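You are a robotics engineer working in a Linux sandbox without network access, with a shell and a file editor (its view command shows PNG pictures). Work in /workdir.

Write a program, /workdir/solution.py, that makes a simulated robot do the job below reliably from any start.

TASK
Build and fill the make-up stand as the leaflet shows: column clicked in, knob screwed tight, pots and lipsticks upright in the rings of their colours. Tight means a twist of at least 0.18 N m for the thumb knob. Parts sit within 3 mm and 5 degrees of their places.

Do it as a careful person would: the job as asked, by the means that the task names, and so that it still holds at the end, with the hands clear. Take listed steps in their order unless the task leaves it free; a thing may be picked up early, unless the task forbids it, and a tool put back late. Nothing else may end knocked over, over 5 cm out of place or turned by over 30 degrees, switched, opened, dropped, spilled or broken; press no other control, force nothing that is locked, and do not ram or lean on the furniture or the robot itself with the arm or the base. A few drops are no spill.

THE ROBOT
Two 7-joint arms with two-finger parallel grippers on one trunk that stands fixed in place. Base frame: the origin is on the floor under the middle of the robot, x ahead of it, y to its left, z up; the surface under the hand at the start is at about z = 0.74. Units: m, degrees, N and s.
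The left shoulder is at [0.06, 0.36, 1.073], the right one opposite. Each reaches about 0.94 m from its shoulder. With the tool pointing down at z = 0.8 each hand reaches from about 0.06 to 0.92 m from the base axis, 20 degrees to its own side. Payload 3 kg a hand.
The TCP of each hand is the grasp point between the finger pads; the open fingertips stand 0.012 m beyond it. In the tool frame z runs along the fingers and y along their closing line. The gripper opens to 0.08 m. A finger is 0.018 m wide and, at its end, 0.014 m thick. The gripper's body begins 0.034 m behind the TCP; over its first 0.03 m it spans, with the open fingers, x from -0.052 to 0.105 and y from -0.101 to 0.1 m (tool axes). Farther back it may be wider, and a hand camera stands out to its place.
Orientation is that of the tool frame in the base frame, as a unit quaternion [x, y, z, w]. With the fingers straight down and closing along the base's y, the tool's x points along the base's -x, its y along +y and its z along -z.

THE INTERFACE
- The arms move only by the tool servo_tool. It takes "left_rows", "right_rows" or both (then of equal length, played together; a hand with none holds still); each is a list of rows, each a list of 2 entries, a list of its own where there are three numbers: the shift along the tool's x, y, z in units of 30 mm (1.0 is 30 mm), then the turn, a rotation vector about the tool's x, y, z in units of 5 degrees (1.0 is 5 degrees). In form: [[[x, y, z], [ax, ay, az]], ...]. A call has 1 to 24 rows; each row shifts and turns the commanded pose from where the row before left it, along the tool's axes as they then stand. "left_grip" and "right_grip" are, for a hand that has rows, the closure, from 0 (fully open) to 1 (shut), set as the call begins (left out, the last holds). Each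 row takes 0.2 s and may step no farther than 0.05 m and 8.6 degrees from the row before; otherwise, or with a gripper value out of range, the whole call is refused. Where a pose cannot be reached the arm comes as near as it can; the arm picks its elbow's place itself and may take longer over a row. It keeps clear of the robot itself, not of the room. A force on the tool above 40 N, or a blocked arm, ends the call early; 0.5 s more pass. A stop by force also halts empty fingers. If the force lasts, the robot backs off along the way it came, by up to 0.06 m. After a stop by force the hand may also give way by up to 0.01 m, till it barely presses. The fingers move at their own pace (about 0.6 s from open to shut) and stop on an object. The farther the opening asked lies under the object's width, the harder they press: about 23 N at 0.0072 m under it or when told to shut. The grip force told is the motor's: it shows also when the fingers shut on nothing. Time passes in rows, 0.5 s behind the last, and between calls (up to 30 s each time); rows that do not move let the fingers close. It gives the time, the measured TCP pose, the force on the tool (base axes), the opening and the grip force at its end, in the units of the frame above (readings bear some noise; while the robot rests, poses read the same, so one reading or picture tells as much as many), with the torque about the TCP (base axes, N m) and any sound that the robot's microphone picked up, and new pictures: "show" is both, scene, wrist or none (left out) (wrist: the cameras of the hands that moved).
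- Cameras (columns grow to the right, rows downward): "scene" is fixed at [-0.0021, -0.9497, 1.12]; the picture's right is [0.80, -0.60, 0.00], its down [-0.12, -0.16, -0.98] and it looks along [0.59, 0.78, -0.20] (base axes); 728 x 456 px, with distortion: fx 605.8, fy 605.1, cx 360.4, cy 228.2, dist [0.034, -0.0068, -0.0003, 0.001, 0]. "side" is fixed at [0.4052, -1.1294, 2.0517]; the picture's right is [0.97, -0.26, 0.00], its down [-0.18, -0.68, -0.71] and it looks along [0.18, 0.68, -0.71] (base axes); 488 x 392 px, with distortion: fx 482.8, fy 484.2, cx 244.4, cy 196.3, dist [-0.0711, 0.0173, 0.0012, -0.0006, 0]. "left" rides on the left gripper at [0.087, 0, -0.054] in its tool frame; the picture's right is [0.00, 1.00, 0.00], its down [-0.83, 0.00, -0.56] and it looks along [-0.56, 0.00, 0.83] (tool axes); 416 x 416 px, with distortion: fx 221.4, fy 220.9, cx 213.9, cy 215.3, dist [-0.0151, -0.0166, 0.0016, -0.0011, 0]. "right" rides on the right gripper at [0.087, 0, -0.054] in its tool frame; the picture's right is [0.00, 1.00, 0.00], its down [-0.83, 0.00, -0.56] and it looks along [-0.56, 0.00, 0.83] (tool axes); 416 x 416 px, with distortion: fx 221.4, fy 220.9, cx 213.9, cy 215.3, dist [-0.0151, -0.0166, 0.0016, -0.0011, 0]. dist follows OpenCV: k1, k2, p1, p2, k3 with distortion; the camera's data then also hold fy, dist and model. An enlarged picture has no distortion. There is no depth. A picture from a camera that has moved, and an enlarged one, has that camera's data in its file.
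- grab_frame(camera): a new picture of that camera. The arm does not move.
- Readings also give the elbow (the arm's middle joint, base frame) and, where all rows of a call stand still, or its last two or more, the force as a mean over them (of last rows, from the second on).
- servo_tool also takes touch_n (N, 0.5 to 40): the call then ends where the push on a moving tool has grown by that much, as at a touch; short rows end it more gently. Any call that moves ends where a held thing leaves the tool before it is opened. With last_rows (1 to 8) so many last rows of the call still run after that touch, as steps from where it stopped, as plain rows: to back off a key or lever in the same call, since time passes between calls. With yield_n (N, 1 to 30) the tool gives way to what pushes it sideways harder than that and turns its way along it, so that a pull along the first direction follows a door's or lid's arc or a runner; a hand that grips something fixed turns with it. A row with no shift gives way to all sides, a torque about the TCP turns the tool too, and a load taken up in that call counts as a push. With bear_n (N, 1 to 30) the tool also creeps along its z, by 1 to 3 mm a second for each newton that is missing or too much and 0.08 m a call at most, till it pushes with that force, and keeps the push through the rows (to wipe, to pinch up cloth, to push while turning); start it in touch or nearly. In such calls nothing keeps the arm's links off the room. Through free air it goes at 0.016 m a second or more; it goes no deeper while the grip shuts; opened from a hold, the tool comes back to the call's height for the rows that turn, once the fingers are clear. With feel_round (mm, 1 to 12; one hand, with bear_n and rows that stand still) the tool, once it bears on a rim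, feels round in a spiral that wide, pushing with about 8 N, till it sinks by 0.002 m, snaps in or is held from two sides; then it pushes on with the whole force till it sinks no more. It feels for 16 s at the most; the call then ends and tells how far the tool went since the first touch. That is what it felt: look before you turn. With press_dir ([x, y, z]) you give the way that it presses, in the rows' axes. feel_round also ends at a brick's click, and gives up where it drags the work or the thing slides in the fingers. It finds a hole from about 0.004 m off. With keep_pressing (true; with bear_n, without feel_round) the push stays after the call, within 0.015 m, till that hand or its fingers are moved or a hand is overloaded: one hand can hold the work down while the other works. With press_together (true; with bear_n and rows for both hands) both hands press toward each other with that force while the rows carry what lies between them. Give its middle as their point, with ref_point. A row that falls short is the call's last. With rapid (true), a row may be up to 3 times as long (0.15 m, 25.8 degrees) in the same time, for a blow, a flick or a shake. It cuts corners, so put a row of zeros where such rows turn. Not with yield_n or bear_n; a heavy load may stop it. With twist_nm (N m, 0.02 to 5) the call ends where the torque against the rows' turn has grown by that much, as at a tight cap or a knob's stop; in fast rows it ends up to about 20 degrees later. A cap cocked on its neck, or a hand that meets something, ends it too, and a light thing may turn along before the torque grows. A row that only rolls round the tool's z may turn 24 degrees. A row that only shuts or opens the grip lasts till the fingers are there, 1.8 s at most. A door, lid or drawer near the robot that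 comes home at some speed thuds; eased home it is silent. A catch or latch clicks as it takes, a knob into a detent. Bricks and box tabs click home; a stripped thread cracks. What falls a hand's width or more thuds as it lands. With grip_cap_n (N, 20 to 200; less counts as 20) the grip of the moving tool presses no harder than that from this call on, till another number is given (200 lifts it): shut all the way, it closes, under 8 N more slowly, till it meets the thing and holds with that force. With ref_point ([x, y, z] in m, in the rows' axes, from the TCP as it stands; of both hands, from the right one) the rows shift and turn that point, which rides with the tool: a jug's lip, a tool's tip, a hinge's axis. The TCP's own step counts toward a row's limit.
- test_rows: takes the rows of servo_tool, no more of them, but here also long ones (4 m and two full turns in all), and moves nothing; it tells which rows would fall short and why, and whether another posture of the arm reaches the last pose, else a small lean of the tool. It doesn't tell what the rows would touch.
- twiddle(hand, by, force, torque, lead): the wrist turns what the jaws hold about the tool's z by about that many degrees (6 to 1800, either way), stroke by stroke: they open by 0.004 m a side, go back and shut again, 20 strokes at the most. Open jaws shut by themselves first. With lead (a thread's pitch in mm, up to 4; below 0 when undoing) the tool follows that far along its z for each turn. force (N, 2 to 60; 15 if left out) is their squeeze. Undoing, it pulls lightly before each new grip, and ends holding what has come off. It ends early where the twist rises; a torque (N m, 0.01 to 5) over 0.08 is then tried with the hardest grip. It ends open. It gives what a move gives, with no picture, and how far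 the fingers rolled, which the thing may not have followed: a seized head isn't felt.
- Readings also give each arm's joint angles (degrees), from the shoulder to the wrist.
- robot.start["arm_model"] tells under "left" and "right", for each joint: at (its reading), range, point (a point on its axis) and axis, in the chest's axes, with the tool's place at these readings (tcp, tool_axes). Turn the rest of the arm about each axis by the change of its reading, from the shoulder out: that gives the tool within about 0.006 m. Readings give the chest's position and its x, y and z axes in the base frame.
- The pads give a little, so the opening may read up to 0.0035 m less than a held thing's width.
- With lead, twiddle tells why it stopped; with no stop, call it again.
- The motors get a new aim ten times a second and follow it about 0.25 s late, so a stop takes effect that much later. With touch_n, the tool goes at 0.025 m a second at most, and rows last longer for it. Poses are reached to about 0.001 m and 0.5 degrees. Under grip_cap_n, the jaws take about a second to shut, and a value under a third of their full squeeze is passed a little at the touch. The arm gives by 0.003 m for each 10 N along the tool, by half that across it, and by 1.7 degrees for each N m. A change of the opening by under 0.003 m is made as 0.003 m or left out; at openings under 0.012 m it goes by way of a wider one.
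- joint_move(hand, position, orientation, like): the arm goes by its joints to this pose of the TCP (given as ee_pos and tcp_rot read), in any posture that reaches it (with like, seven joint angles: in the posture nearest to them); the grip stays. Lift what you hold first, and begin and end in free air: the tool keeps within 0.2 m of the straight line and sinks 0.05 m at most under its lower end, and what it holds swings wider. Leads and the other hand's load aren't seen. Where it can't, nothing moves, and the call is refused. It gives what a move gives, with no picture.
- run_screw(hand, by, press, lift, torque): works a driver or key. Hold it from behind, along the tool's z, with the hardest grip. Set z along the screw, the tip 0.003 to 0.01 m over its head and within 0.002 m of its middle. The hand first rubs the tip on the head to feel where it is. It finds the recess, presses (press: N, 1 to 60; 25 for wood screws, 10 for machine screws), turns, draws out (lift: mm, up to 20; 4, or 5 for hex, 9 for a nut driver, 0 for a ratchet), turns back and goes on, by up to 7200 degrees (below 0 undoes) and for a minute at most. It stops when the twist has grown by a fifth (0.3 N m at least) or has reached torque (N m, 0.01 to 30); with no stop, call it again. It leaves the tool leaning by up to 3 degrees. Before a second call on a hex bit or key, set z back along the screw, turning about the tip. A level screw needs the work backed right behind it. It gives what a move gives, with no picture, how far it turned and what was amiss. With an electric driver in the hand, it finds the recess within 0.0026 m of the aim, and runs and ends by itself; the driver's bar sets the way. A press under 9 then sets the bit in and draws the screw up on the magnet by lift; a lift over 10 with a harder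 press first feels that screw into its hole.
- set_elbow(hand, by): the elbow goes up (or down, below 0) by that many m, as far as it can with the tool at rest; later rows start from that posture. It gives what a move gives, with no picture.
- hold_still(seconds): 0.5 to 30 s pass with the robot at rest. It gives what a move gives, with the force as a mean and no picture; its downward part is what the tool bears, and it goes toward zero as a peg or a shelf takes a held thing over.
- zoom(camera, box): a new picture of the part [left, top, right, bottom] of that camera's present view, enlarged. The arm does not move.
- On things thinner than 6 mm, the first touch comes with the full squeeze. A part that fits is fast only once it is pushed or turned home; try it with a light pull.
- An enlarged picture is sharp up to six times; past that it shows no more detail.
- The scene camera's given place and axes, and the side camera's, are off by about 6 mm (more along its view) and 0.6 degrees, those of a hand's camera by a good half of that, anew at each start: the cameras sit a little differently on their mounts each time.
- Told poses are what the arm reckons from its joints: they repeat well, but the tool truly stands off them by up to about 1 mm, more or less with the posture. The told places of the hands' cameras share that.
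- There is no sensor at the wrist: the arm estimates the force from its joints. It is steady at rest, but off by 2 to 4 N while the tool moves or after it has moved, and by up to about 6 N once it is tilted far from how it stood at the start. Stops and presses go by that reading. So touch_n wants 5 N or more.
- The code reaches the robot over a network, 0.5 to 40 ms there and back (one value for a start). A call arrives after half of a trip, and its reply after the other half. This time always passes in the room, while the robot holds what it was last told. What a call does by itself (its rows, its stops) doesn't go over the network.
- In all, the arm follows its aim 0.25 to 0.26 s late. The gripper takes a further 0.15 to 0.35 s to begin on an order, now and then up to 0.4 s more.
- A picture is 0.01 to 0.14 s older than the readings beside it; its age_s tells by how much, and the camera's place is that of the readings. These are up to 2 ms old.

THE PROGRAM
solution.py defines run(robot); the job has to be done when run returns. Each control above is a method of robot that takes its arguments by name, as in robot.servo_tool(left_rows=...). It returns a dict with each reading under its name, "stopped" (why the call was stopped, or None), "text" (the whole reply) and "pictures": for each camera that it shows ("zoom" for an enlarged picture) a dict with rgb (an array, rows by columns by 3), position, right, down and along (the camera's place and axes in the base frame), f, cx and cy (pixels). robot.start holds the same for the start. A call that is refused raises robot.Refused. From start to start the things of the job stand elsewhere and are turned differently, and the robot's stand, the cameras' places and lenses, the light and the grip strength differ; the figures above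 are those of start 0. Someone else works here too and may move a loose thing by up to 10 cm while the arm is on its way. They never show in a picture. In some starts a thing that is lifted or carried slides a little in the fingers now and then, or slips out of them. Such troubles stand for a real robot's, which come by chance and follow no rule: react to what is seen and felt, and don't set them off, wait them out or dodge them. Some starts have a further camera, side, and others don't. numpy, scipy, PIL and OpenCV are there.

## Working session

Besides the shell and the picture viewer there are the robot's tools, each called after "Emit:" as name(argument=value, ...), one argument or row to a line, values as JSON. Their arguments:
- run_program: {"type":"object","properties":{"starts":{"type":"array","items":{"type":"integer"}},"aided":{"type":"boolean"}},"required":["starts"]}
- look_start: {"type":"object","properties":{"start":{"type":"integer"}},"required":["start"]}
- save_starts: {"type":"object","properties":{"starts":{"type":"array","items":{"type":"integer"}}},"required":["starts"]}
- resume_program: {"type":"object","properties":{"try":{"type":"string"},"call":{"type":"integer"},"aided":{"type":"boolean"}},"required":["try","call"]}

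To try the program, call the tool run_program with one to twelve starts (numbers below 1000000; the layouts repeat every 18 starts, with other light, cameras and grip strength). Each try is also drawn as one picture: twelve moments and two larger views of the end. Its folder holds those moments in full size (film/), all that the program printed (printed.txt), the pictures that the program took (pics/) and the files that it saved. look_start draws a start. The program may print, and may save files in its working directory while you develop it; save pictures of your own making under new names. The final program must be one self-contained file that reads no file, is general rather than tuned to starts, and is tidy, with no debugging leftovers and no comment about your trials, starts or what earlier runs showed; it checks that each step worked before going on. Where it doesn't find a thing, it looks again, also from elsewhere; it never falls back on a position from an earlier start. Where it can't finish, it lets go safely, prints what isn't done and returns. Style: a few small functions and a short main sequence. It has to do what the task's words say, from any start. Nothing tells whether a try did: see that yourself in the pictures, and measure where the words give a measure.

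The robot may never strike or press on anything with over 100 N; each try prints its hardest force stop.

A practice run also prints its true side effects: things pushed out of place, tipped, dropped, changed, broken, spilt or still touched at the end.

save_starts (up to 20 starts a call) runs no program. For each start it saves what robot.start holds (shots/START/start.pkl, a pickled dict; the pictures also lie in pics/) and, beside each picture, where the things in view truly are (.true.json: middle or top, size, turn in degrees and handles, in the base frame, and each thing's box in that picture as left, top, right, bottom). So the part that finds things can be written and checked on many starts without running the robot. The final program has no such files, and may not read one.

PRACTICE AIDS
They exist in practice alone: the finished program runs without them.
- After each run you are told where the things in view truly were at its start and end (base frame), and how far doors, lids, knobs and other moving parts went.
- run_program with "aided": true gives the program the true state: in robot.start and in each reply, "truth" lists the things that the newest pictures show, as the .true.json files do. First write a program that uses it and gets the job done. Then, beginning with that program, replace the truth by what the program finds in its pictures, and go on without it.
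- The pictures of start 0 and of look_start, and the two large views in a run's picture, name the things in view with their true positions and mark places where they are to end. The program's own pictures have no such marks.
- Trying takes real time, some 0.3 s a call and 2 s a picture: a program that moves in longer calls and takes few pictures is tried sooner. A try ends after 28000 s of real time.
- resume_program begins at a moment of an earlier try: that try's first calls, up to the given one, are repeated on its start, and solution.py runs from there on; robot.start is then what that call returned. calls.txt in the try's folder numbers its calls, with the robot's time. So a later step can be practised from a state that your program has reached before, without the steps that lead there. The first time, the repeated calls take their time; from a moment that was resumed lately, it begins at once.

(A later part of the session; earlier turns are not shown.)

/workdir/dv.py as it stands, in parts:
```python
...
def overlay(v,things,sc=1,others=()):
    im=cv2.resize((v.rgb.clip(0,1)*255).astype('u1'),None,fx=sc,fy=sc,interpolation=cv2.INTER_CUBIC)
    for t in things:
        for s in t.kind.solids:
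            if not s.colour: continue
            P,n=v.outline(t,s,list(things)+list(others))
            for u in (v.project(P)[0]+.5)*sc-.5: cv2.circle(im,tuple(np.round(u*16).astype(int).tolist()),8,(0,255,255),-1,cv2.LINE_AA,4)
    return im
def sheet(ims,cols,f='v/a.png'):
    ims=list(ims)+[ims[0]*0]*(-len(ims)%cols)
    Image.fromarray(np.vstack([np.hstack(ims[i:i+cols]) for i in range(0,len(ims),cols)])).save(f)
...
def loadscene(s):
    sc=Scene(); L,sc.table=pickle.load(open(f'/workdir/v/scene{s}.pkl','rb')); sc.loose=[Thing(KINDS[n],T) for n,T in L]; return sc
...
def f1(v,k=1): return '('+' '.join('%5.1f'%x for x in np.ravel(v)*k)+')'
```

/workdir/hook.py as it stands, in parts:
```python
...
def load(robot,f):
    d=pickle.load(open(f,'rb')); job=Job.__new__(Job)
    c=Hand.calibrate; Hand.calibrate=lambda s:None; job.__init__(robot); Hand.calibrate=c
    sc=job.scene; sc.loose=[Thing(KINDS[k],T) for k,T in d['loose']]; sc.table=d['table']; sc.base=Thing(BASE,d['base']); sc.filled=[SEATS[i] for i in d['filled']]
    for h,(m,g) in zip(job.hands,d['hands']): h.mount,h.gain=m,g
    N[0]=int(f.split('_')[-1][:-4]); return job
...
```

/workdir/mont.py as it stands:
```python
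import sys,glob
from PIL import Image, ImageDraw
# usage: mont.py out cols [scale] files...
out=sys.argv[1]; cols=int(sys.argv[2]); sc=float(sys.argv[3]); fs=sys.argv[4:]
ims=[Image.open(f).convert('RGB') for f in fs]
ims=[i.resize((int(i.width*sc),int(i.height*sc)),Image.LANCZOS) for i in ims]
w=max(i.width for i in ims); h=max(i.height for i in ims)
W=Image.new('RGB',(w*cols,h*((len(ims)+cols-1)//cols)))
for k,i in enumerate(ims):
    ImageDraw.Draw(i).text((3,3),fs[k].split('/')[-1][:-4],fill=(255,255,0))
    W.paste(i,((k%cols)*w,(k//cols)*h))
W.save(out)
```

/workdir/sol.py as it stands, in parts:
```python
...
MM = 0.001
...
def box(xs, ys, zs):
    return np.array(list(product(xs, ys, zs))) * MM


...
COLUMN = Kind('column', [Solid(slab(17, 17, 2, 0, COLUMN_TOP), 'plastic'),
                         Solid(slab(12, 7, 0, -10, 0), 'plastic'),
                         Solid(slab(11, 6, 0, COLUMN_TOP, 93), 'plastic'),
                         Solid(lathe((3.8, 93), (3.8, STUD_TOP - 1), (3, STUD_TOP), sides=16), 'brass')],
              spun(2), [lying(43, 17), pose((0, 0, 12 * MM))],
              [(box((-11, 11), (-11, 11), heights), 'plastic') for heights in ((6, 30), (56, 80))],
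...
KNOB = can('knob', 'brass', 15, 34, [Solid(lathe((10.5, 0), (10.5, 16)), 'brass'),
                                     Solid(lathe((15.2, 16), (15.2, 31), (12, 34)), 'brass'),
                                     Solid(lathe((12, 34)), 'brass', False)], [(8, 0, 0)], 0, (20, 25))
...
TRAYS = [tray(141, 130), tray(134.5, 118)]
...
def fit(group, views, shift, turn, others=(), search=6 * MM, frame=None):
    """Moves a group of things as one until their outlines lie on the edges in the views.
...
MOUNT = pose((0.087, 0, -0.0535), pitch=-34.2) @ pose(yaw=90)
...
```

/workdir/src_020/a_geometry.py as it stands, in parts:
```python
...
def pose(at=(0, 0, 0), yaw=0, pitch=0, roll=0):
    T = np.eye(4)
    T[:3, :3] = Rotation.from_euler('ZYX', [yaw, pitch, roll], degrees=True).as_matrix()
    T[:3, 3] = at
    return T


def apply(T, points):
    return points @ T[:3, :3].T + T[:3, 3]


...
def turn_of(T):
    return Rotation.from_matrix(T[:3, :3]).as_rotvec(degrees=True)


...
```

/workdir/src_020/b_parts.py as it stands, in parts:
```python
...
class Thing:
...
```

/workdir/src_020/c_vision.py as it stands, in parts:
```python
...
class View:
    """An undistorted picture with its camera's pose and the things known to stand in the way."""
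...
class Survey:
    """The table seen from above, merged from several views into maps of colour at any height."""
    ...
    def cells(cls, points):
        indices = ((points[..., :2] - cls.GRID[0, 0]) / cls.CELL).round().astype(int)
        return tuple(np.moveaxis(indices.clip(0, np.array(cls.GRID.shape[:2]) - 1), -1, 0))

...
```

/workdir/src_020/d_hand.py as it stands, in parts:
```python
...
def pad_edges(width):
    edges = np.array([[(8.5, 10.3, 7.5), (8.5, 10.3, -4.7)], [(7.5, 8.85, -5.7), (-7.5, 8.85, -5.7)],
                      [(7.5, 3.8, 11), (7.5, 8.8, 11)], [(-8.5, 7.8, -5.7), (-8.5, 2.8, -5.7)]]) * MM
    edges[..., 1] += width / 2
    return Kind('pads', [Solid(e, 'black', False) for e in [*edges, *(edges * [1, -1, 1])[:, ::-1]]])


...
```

```bash
cd /workdir && sed -n '/^\[522\] GRASP/,/^\[560\]/p' runs/020_start136/log.txt | cut -c1-200 | head -20; sed -n '/^\[185\] GRASP/,/^\[230\]/p' runs/020_start136/log.txt | cut -c1-200 | head -20; sed -n '/^\[23\] GRASP/,/^\[77\]/p' runs/020_start127/log.txt | cut -c1-200 | head -30
```

```text
[522] GRASP red lipstick right cost 0.0 tilt 0 dir -62 cam -180 reach 0.500 at (644.7 -356.7 807.1)
[525] fit lipstick m0.86 (0.6 1.6 0.0) (-0.0 0.0 0.0) at (645.3 -355.1 747.1) 
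[528] lower 0.1 (-0.2 0.1) Fz 0
[531] held lipstick m0.76 (-0.4 0.1 -0.0) (-0.1 0.2 -0.0)  
[532] TROUBLE the right hand did not get there elbow y 0.409
[537] lower 0.3 (-0.3 -0.5) Fz -1
[559] survey seat red lipstick m0.55 True (1.0 -0.0 -0.4)
[559] survey seat purple lipstick m0.13 True (-0.0 0.3 -0.2)
[559] survey seat orange lipstick m0.14 True (-0.3 -0.3 -0.1)
[559] survey seat red lipstick m0.15 True (-0.0 0.1 -0.3)
[559] survey seat purple lipstick m0.44 True (-0.3 -2.4 1.1)
[559] survey seat orange lipstick m0.13 True (-0.3 0.1 -0.1)
[559] SURVEY 7 loose 12 filled; down: []
[559] GRASP purple lipstick left cost 0.0 tilt 0 dir -164 cam -165 reach 0.668 at (581.4 -183.0 800.0)
[563] fit lipstick m0.58 (-0.7 -0.9 -0.2) (0.0 0.0 0.0) at (580.6 -183.8 739.8) 
[566] lower -0.2 (0.5 -0.2) Fz 2
[569] held lipstick m0.63 (-0.2 0.3 -0.1) (0.1 0.4 -0.0)  
[571] fit deck m0.73 (-0.2 0.8 -1.5) (0.0 0.0 -0.2) at (643.1 4.9 843.0) 
[575] held lipstick m0.50 (-0.2 -0.2 -0.0) (0.1 0.4 -0.0)  
[576] fit deck m0.72 (0.3 -0.1 -0.1) (0.0 0.0 0.2) at (643.5 4.8 842.9) 
[185] GRASP green pot right cost 15.9 tilt 40 dir 0 cam -0 reach 0.716 at (927.1 -171.3 777.5)
[189] TROUBLE the right hand did not get there elbow y 0.409
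[210] survey seat pink pot m0.62 True (-0.9 -0.2 -0.1)
[210] survey seat green pot m0.56 True (0.3 0.2 -0.9)
[210] survey seat pink pot m0.60 True (-0.9 -0.0 -0.1)
[210] survey seat green pot m0.43 True (-0.6 0.0 -6.9)
[210] SURVEY 16 loose 4 filled; down: []
[210] GRASP green pot right cost 18.5 tilt 40 dir 0 cam -0 reach 0.715 at (926.1 -172.3 777.5)
[214] fit pot m1.00 (1.7 2.7 3.7) (0.0 -0.0 0.0) at (933.6 -169.6 744.3) 
[217] lower -0.1 (1.1 -0.1) Fz -1
[221] held pot m0.99 (-2.0 0.1 1.2) (-0.0 -4.1 -0.0)  #1 (m0 0.94)
[223] lower 2.1 (0.9 -0.2) Fz -0
[226] GRASP green pot right cost 3.0 tilt 30 dir 45 cam -135 reach 0.689 at (838.2 -41.8 774.3)
[229] TROUBLE the right hand did not get there elbow y 0.409
[250] survey seat pink pot m0.73 True (-1.1 -0.4 1.0)
[250] survey seat green pot m0.60 True (-0.0 0.3 -1.7)
[250] survey seat pink pot m0.75 True (-1.5 0.1 -2.0)
[250] survey seat green pot m0.24 True (-0.2 -0.0 -4.7)
[250] SURVEY 16 loose 4 filled; down: []
[250] GRASP green pot right cost 3.7 tilt 30 dir 45 cam -135 reach 0.690 at (838.9 -41.7 769.5)
[23] GRASP base left cost 0.0 tilt 0 dir -11 cam 175 reach 0.670 at (790.4 179.9 780.0)
[26] fit base m0.93 (0.3 0.1 1.1) (-0.0 0.0 0.1) at (781.7 86.5 759.1) 
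[29] lower -0.4 (-0.8 -0.1) Fz -0
[35] fit base m0.93 (1.3 -0.1 1.0) (-0.0 -0.0 0.8) at (648.3 21.4 759.4) 
[35] NUDGE column
[39] fit column m0.59 (-1.1 0.9 -1.0) (0.0 0.0 -1.1) at (920.2 297.5 756.7) 
[41] lower -1.3 (-0.3 0.4) Fz 6
[62] SURVEY 20 loose 0 filled; down: [('column', '(895.8 355.6 757.9)')]
[62] GRASP column left cost 14.7 tilt 25 dir -58 cam 122 reach 0.712 at (890.2 312.0 768.8)
[65] fit column m0.55 (0.8 0.4 -0.4) (0.0 0.0 0.4) at (893.1 298.1 757.5) 
[68] lower -0.7 (-0.3 0.3) Fz 0
[73] lower 0.5 (0.3 0.2) Fz -0
[76] GRASP column left cost 3.0 tilt 40 dir 20 cam 20 reach 0.648 at (805.3 167.4 759.3)
[79] TROUBLE the left hand did not get there elbow y 0.413
[99] SURVEY 20 loose 0 filled; down: [('column', '(816.1 172.1 758.4)')]
[99] GRASP column left cost 3.2 tilt 40 dir 20 cam 20 reach 0.644 at (797.2 165.4 758.4)
[103] fit column m0.64 (1.9 1.3 1.3) (0.0 -0.0 0.4) at (872.6 192.8 759.7) 
[106] lower -0.1 (-0.2 0.6) Fz 0
[109] held column m0.72 (-0.2 -0.1 0.3) (-0.2 -0.6 0.2)  
[112] fit base m0.90 (0.6 0.2 0.2) (-0.0 -0.0 -0.1) at (648.8 21.3 758.4) 
[116] held column m0.76 (-0.2 -0.0 0.6) (0.1 0.4 -0.3)  
[117] fit base m0.80 (-0.8 0.5 -0.3) (-0.0 -0.0 0.0) at (648.0 21.8 758.1) 
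[121] lower -1.0 (0.5 -0.3) Fz -2
[122] lower -0.5 (0.0 0.3) Fz -2
[123] lower -2.0 (0.6 -0.4) Fz 5
[124] lower -0.2 (0.3 -0.3) Fz 15
[125]    servo l touch=34 (647.7 22.6 834.4) F (-5.8 5.3 23.9) w34.0  heard: snap
[125] lower -1.2 (-1.1 1.0) Fz 24
[128] GRASP green pot right cost 2.9 tilt 0 dir -117 cam 150 reach 0.626 at (762.3 -272.8 776.7)
[132] fit pot m0.97 (-0.7 2.0 1.7) (-0.0 -0.0 0.0) at (761.6 -270.9 749.4) 
```

View /workdir/runs/020_start136/film.png

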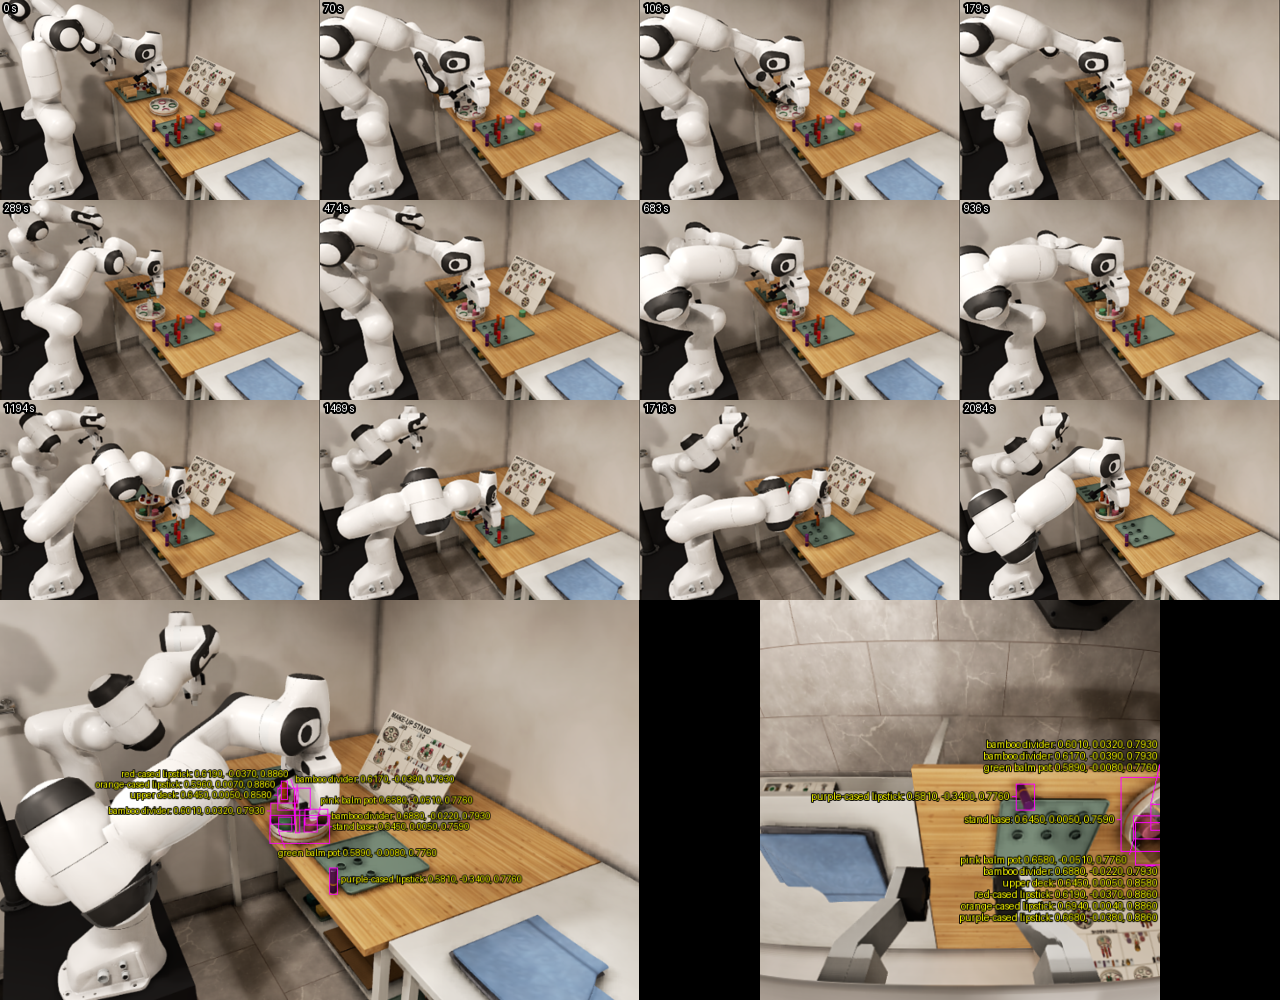

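```bash
cd /workdir/runs && python3 ../mont.py ../v/a.png 4 0.7 020_start129/fit_035_base.jpg 020_start138/fit_035_base.jpg 020_start129/fit_115_column.jpg 020_start133/fit_054_column.jpg 020_start138/fit_108_column.jpg 020_start138/fit_138_column.jpg 020_start132/fit_0[34]*_column.jpg 020_start130/fit_07*_column.jpg; sed -n '/^\[23\] GRASP/,/^\[140\]/p' 020_start138/log.txt | cut -c1-150 | head -28;  sed -n '/^\[36\] GRASP/,/^\[70\]/p' 020_start132/log.txt | cut -c1-150 | head -8
```

```text
[23] GRASP base left cost 0.0 tilt 0 dir -25 cam 86 reach 0.607 at (624.6 -34.1 780.3)
[26] fit base m0.82 (4.7 6.6 9.2) (-0.0 -0.0 0.1) at (723.0 -34.5 767.6) 
[29] lower 0.6 (0.4 0.1) Fz 0
[35] failed base m0.04 (0.7 -0.8 -0.0) (0.0 0.0 -0.7) at (645.2 -0.3 758.5) 
[35] TROUBLE the stand is not where it was elbow y 0.384
[58] SURVEY 20 loose 0 filled; down: [('column', '(869.2 136.2 757.7)')]
[58] GRASP base left cost 0.0 tilt 0 dir -4 cam 136 reach 0.673 at (653.3 -108.3 780.7)
[62] fit base m0.79 (0.9 6.5 8.2) (0.0 -0.0 0.2) at (719.5 -34.2 766.8) 
[65] lower -0.7 (0.2 0.2) Fz 1
[71] fit base m0.78 (2.3 -0.4 4.5) (0.0 -0.0 -0.6) at (648.0 -2.9 767.5) 
[71] GRASP column left cost 15.8 tilt 20 dir -3 cam 177 reach 0.684 at (850.1 137.1 769.0)
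[74] fit column m0.82 (-5.3 4.1 5.9) (0.0 0.0 -0.4) at (806.0 143.0 763.6) 
[77] lower -0.5 (0.3 -0.2) Fz 1
[82] lower 5.9 (0.3 -0.1) Fz 1
[85] GRASP column left cost 13.5 tilt 20 dir -60 cam 120 reach 0.700 at (834.4 75.0 768.3)
[88] fit column m0.48 (2.8 -0.4 5.7) (0.0 0.0 -0.6) at (801.3 136.8 762.7) 
[91] lower -0.4 (-0.2 -0.2) Fz 1
[96] lower 5.7 (0.7 -0.1) Fz 2
[99] GRASP column left cost 4.7 tilt 40 dir 80 cam 80 reach 0.535 at (573.9 165.5 757.0)
[102] fit column m0.42 (1.0 -3.4 1.5) (0.0 -0.0 0.5) at (588.5 239.0 758.5) 
[105] lower -0.8 (-0.5 0.0) Fz 0
[108] held column m0.62 (1.2 0.8 -8.1) (0.3 3.6 0.5)  #1 (m0 0.47)
[108] TROUBLE the column sits badly in the hand elbow y 0.432
[111] lower 9.3 (0.6 0.3) Fz -0
[134] SURVEY 20 loose 0 filled; down: [('column', '(572.5 185.1 759.4)')]
[134] GRASP column left cost 1.7 tilt 40 dir 80 cam 80 reach 0.530 at (568.7 163.6 761.7)
[138] failed column m0.29 (-21.1 -84.4 0.6) (125.1 -22.7 127.1) at (561.7 157.8 760.0) #3 (m0 0.29)
[138] TROUBLE the column is not where it was elbow y 0.432
[36] GRASP column left cost 15.3 tilt 25 dir 3 cam -177 reach 0.711 at (908.6 219.5 768.8)
[39] fit column m0.51 (0.4 1.3 0.0) (-0.0 0.0 -0.1) at (974.2 267.4 757.9) 
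[42] lower 0.0 (-0.5 0.2) Fz -1
[43] TROUBLE the fingers missed the column elbow y 0.384
[66] SURVEY 20 loose 0 filled; down: [('column', '(969.6 295.6 757.9)')]
[66] NUDGE column
[66] TROUBLE the column is out of reach elbow y 0.384
[86] SURVEY 20 loose 0 filled; down: [('column', '(968.8 295.1 758.1)')]
```

View /workdir/v/a.png

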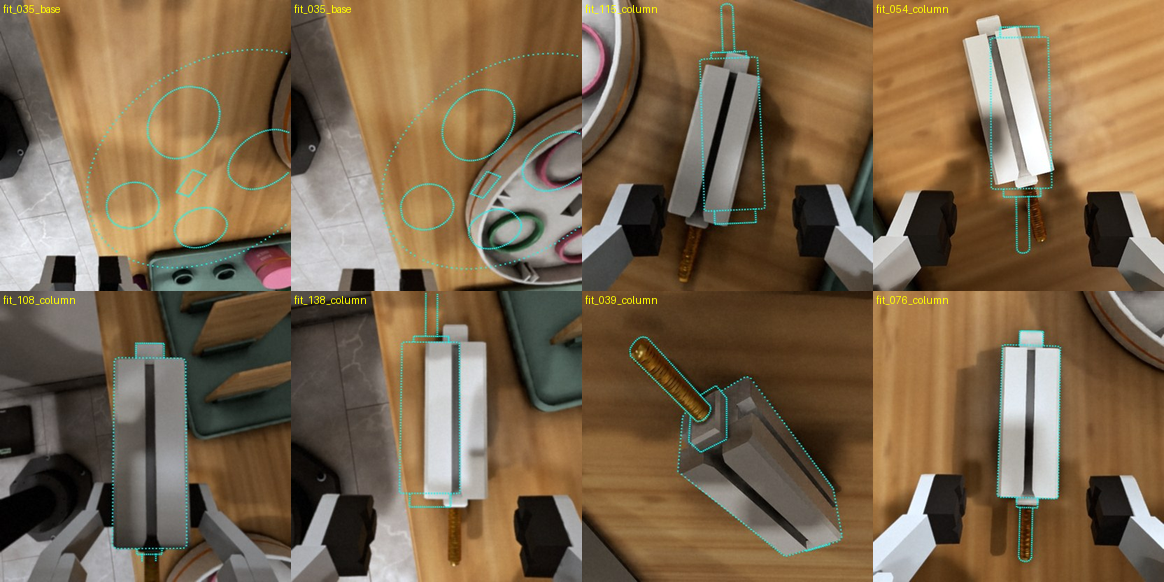

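```bash
cd /workdir && python3 - <<'E'
import glob,pickle,numpy as np
from dv import *
for d in sorted(glob.glob('runs/020*')):
    f=sorted(glob.glob(d+'/state_*.pkl'))
    if not f: continue
    s=pickle.load(open(f[0],'rb')); o=d[-3:]
    for m,g in s['hands']:
        D=m@inv(MOUNT); o+='  '+f1(m[:3,3]-MOUNT[:3,3],1000)+f1(turn_of(D))
    zs=[float(l.split()[-1].strip(')')) for l in open(d+'/log.txt') if 'fit base' in l and '#' not in l]
    print(o,np.round(zs[:3],1))
for n in range(18):
    sc=loadscene(n); c=[t for t in sc.loose if t.kind is COLUMN][0]; e=apply(c.pose,box([0],[0],(0,86)))
    print(n,'col',f1(e[:,:2],1000),'d',f1(norm(e[:,:2]-[.06,.36],axis=1),1000),'up' if c.pose[2,2]>.9 else '')
E
sed -n '/^\[23\] GRASP/,/^\[75\]/p' runs/020_start129/log.txt | cut -c1-150 | head -12; ls runs/020_start138/pics | head -5
```

```text
127  (  1.1  -0.9  -3.6)(  0.0  -0.0   0.1)  ( -4.5   0.4   3.6)(  0.0  -0.2  -0.1) [759.1 759.4 758.4]
129  ( -1.7   2.2  -2.1)(  0.2  -0.1  -0.2)  (  4.6   1.7  -5.4)( -0.0   0.1  -0.1) [758.3 759.4 759.2]
130  (  5.3  -3.6  -4.6)(  0.5  -0.1  -0.2)  (  0.8   1.7  -4.8)( -0.3  -0.0   0.1) [759.  759.2 758.2]
132  (  1.4   1.8  -6.9)( -0.1  -0.1   0.0)  ( -3.1  -2.5   0.4)( -0.0  -0.2   0.0) [759.4 758.9]
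133  ( -0.5   2.8   3.4)(  0.2  -0.1  -0.2)  (  4.6   1.7  -3.2)( -0.4  -0.2   0.0) [759.7 758.  757.9]
135  ( -1.8   0.0  -0.5)(  0.0  -0.3   0.1)  (  3.0  -1.6   5.0)(  0.2   0.1  -0.0) [758.8 759.2 758.4]
136  ( -1.6   1.4  -0.6)(  0.0  -0.2   0.0)  ( -1.5   1.6  -0.7)(  0.1  -0.1  -0.3) [759.3 758.7 758.7]
138  (  0.0   0.0   0.0)(  0.0   0.0   0.0)  (  0.0  -4.7   0.7)( -0.0  -0.2  -0.1) [767.6 766.8 767.5]
140  ( -0.5  -0.6   2.8)(  0.1  -0.1  -0.1)  ( -4.6   1.7   7.2)( -0.3   0.1   0.0) [759.1 759.1 758. ]
143  (  3.5   1.3  -1.7)( -0.0  -0.3   0.1)  (  4.5  -2.2  -8.1)( -0.1  -0.1   0.1) [758.9 758.7 757.8]
0 col (863.0 345.0 863.0 345.0) d (803.1 803.1) up
1 col (921.1 295.6 931.9 381.0) d (863.5 872.1) 
2 col (869.8 349.6 869.8 349.6) d (809.8 809.8) up
3 col (927.1 363.9 935.9 278.4) d (867.1 879.7) 
4 col (887.6 340.9 920.5 420.4) d (827.9 862.6) 
5 col (934.1 186.0 848.6 176.3) d (891.2 809.7) 
6 col (973.2 266.2 904.8 214.1) d (918.0 857.3) 
7 col (938.3 201.3 878.5 139.5) d (892.5 847.7) 
8 col (950.8 189.4 867.9 166.5) d (907.0 830.7) 
9 col (925.3 460.0 946.9 376.8) d (871.1 887.0) 
10 col (881.5 221.0 925.3 295.0) d (833.2 867.8) 
11 col (814.8 293.2 899.5 278.1) d (757.7 843.4) 
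12 col (811.8 139.2 897.7 134.8) d (783.6 867.5) 
13 col (906.3 382.2 927.9 298.9) d (846.6 870.0) 
14 col (840.3 438.0 840.3 438.0) d (784.2 784.2) up
15 col (856.2 230.7 934.6 266.0) d (806.6 879.6) 
16 col (806.2 204.6 881.6 163.3) d (762.2 844.8) 
17 col (871.0 179.6 868.8 265.6) d (830.8 814.3) 
[23] GRASP base left cost 0.0 tilt 0 dir -9 cam 74 reach 0.523 at (619.3 132.5 780.8)
[26] fit base m0.83 (1.7 1.8 -0.6) (0.0 0.0 -0.1) at (711.5 108.8 758.3) 
[29] lower -0.1 (0.1 0.3) Fz -2
[35] failed base m0.03 (-0.2 1.4 -0.2) (0.0 -0.0 -0.1) at (647.3 17.6 758.2) 
[35] TROUBLE the stand is not where it was elbow y 0.389
[58] SURVEY 20 loose 0 filled; down: [('column', '(934.1 306.9 758.2)')]
[58] GRASP base left cost 0.0 tilt 0 dir -25 cam 126 reach 0.667 at (728.6 20.7 780.5)
[61] fit base m0.88 (1.5 1.4 0.9) (0.0 0.0 -0.2) at (806.4 77.0 759.4) 
[64] lower -1.1 (0.3 0.5) Fz 0
[71] fit base m0.87 (-1.1 -0.8 0.2) (0.0 0.0 -1.0) at (647.8 16.1 759.2) 
[71] NUDGE column
[75] fit column m0.67 (0.7 0.1 -1.3) (-0.0 0.0 0.8) at (928.2 364.7 756.9) 
000_left.json
000_left.png
000_right.json
000_right.png
000_scene.json
```

```bash
cd /workdir && python3 - <<'E'
from dv import *
ims=[]
for n in (1,3,6,9,12,13):
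    sc=loadscene(n); im=np.zeros((310,700,3),'u1'); im[sc.table>0]=(90,60,20)
    for t in sorted(sc.loose,key=lambda t:t.kind not in TRAYS):
        c=(0,90,60) if t.kind in TRAYS else (255,255,255) if t.kind is COLUMN else (255,200,0) if t.kind is KNOB else (150,150,170)
        for s in t.kind.solids:
            cv2.fillConvexPoly(im,cv2.convexHull(np.int32(Survey.cells(apply(t.pose,s.corners))[::-1]).T.copy()),c)
    for sy in(.36,-.36): cv2.circle(im,(int((sy+.58)/.002),int((.06-.46)/.002)),int(.89/.002),(255,0,0))
    im=im[::-1,::-1].copy(); cv2.putText(im,str(n),(10,30),0,1,(255,255,0),2); ims.append(cv2.resize(im,None,fx=.8,fy=.8,interpolation=cv2.INTER_AREA))
sheet(ims,2)
E
```

```text
Traceback (most recent call last):
  File "<stdin>", line 4, in <module>
IndexError: boolean index did not match indexed array along axis 0; size of axis is 310 but size of corresponding boolean axis is 311
```

View /workdir/v/a.png

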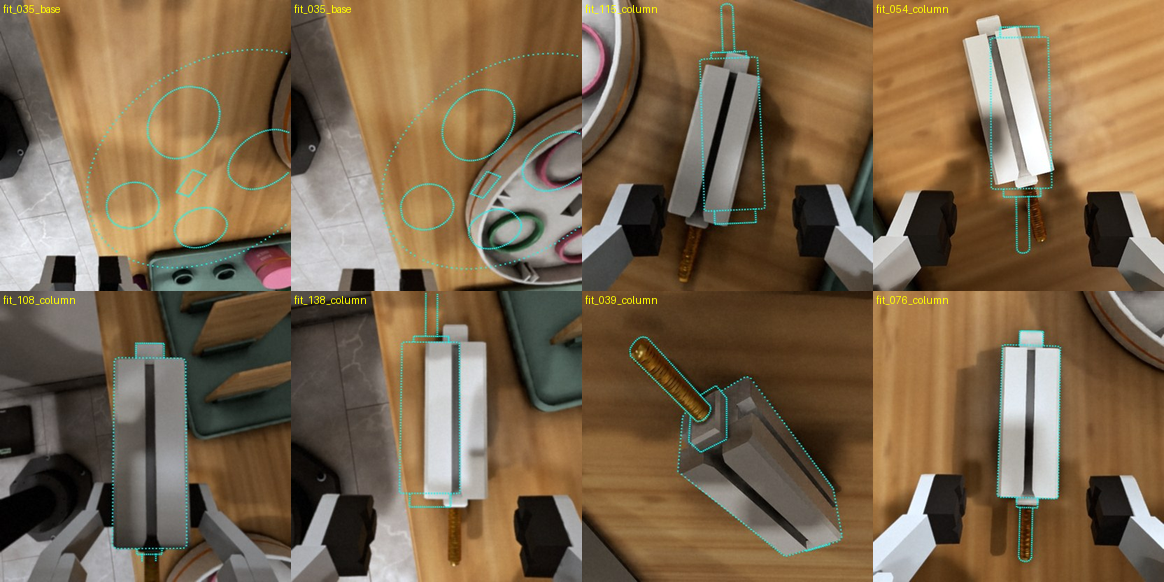

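```bash
cd /workdir && python3 - <<'E'
from dv import *
ims=[]
for n in (1,3,6,9,12,13):
    sc=loadscene(n); im=np.zeros((*sc.table.shape,3),'u1'); im[sc.table>0]=(90,60,20)
    for t in sorted(sc.loose,key=lambda t:t.kind not in TRAYS):
        c=(0,90,60) if t.kind in TRAYS else (255,255,255) if t.kind is COLUMN else (255,200,0) if t.kind is KNOB else (150,150,170)
        for s in t.kind.solids:
            cv2.fillConvexPoly(im,cv2.convexHull(np.int32(Survey.cells(apply(t.pose,s.corners))[::-1]).T.copy()),c)
    for sy in(.36,-.36): cv2.circle(im,(int((sy+.58)/.002),int((.06-.46)/.002)),int(.89/.002),(255,0,0))
    im=im[::-1,::-1].copy(); cv2.putText(im,str(n),(10,30),0,1,(255,255,0),2); ims.append(cv2.resize(im,None,fx=.8,fy=.8,interpolation=cv2.INTER_AREA))
sheet(ims,2,'v/b.png')
E
ls runs/020_start138/pics | sed -n 5,16p | tr '\n' ' '; cat runs/020_start138/pics/001*.json
```

```text
000_scene.json 000_scene.png 000_side.json 000_side.png 001_zoom.json 001_zoom.png 002_zoom.json 002_zoom.png 003_zoom.json 003_zoom.png 004_zoom.json 004_zoom.png {"position": [0.5238, 0.1684, 1.1211], "right": [0.0003, 1.0, 0.0005], "down": [0.8268, -0.0005, 0.5625], "along": [0.5625, 0.0002, -0.8268], "f": 653.1, "cx": -138.2, "cy": -75.1, "age_s": 0.028}
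```

View /workdir/v/b.png

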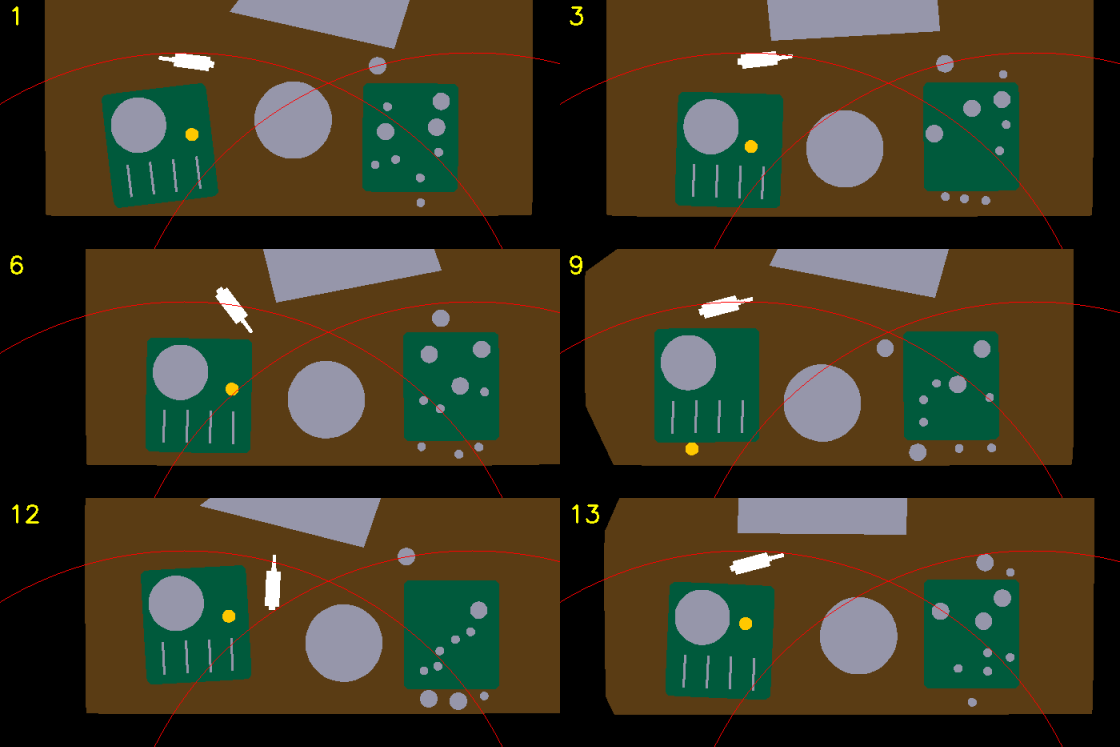

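```bash
cd /workdir && cat > t25.py <<'E'
from dv import *
import glob,json
def pic(f):
    d=json.load(open(f[:-3]+'json')); d['rgb']=np.array(Image.open(f).convert('RGB')); return d
ims=[]
for d in sorted(glob.glob('runs/018*')+glob.glob('runs/020*')):
    o=d[-3:]
    for k in (1,3):
        try: P=[pic(f'{d}/pics/{k+j:03d}_zoom.png') for j in (0,1)]
        except Exception: continue
        views=[View(p,MOUNT,1.0) for p in P]
        pads=Thing(pad_edges(.08),pose()); fit([pads],views,4,.05,search=7*MM); m=fit([pads],views,4,.5,search=MM,frame=MOUNT)
        M=inv(pads.pose)@MOUNT; o+='  m%.2f'%m+f1(M[:3,3]-MOUNT[:3,3],1000)
        if m<.8: ims+=[overlay(v,[pads]) for v in views]
        R=[]
        for s in [(0,0,0)]+[(x,y,z) for x in(-4,4) for y in (-4,4) for z in(-5,5)]:
            pads=Thing(pad_edges(.08),pose(np.array(s)*MM)); fit([pads],views,4,.05,search=5*MM); R.append((fit([pads],views,4,.5,search=MM,frame=MOUNT),(inv(pads.pose)@MOUNT)[:3,3]-MOUNT[:3,3]))
        m,D=max(R,key=lambda r:r[0]); o+=' | %.2f'%m+f1(D,1000)
    print(o)
if ims: sheet([cv2.resize(i,None,fx=.7,fy=.7) for i in ims[:8]],4 if len(ims)>2 else 2)
E
python3 t25.py
```

```text
109  m1.00(  3.9   1.3   0.4) | 1.00(  3.9   1.3   0.4)  m1.00(  2.2   1.3   0.8) | 1.00(  2.2   1.3   0.8)
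110  m1.00(  2.6  -1.8   0.0) | 1.00(  2.6  -1.8   0.0)  m1.00(  2.0   3.7  -5.6) | 1.00(  2.0   3.7  -5.6)
111  m1.00(  1.2  -1.6  -2.6) | 1.00(  1.2  -1.6  -2.6)  m1.00(  4.5   1.2  -0.2) | 1.00(  4.5   1.2  -0.2)
112  m1.00( -1.5   0.3   1.1) | 1.00( -1.5   0.3   1.1)  m1.00( -1.8  -1.1  -2.3) | 1.00( -1.7  -1.1  -2.3)
114  m1.00( -4.1  -2.3   2.4) | 1.00( -4.1  -2.3   2.4)  m1.00( -0.4  -1.0  -3.2) | 1.00( -0.4  -1.0  -3.2)
115  m1.00( -3.7  -0.2   3.7) | 1.00( -3.7  -0.2   3.7)  m1.00(  4.7  -0.7   2.2) | 1.00(  4.7  -0.7   2.2)
118  m1.00(  2.0   1.2  -1.1) | 1.00(  2.0   1.2  -1.1)  m1.00(  4.6  -0.3  -2.4) | 1.00(  4.6  -0.3  -2.4)
120  m1.00(  1.1  -1.5  -3.5) | 1.00(  1.1  -1.5  -3.5)  m1.00(  7.6  -1.1  -6.5) | 1.00(  7.6  -1.1  -6.5)
122  m1.00(  2.4   3.5  -6.1) | 1.00(  2.4   3.5  -6.1)  m1.00(  0.9  -2.8   0.3) | 1.00(  0.9  -2.8   0.3)
123  m1.00(  7.2   1.0   2.8) | 1.00(  7.2   1.0   2.8)  m1.00( -1.0  -2.0   4.2) | 1.00( -1.0  -2.0   4.2)
127  m1.00(  1.2  -0.9  -3.7) | 1.00(  1.2  -0.9  -3.7)  m1.00( -4.5   0.4   3.6) | 1.00( -4.5   0.4   3.6)
129  m1.00( -1.6   2.2  -2.1) | 1.00( -1.6   2.2  -2.1)  m1.00(  4.7   1.7  -5.4) | 1.00(  4.7   1.7  -5.4)
130  m1.00(  5.4  -3.6  -4.6) | 1.00(  5.4  -3.6  -4.6)  m1.00(  0.9   1.7  -4.9) | 1.00(  0.9   1.7  -4.9)
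132  m1.00(  1.2   1.9  -6.8) | 1.00(  1.2   1.9  -6.8)  m1.00( -3.2  -2.6   0.6) | 1.00( -3.2  -2.6   0.6)
133  m1.00( -0.5   2.8   3.4) | 1.00( -0.5   2.8   3.4)  m1.00(  4.6   1.7  -3.2) | 1.00(  4.6   1.7  -3.2)
135  m1.00( -1.9   0.0  -0.4) | 1.00( -1.9   0.0  -0.4)  m1.00(  2.9  -1.6   5.0) | 1.00(  2.9  -1.6   5.0)
136  m1.00( -1.6   1.4  -0.6) | 1.00( -1.6   1.4  -0.6)  m1.00( -1.5   1.6  -0.7) | 1.00( -1.5   1.6  -0.7)
138  m0.69( -2.1  -0.5   7.0) | 1.00( -3.7  -1.8   8.6)  m1.00(  0.0  -4.7   0.7) | 1.00(  0.0  -4.7   0.7)
140  m1.00( -0.4  -0.6   2.7) | 1.00( -0.4  -0.6   2.7)  m1.00( -4.5   1.7   7.2) | 1.00( -4.5   1.7   7.2)
143  m1.00(  3.4   1.3  -1.6) | 1.00(  3.4   1.4  -1.6)  m1.00(  4.3  -2.2  -8.0) | 1.00(  4.3  -2.2  -8.0)
```

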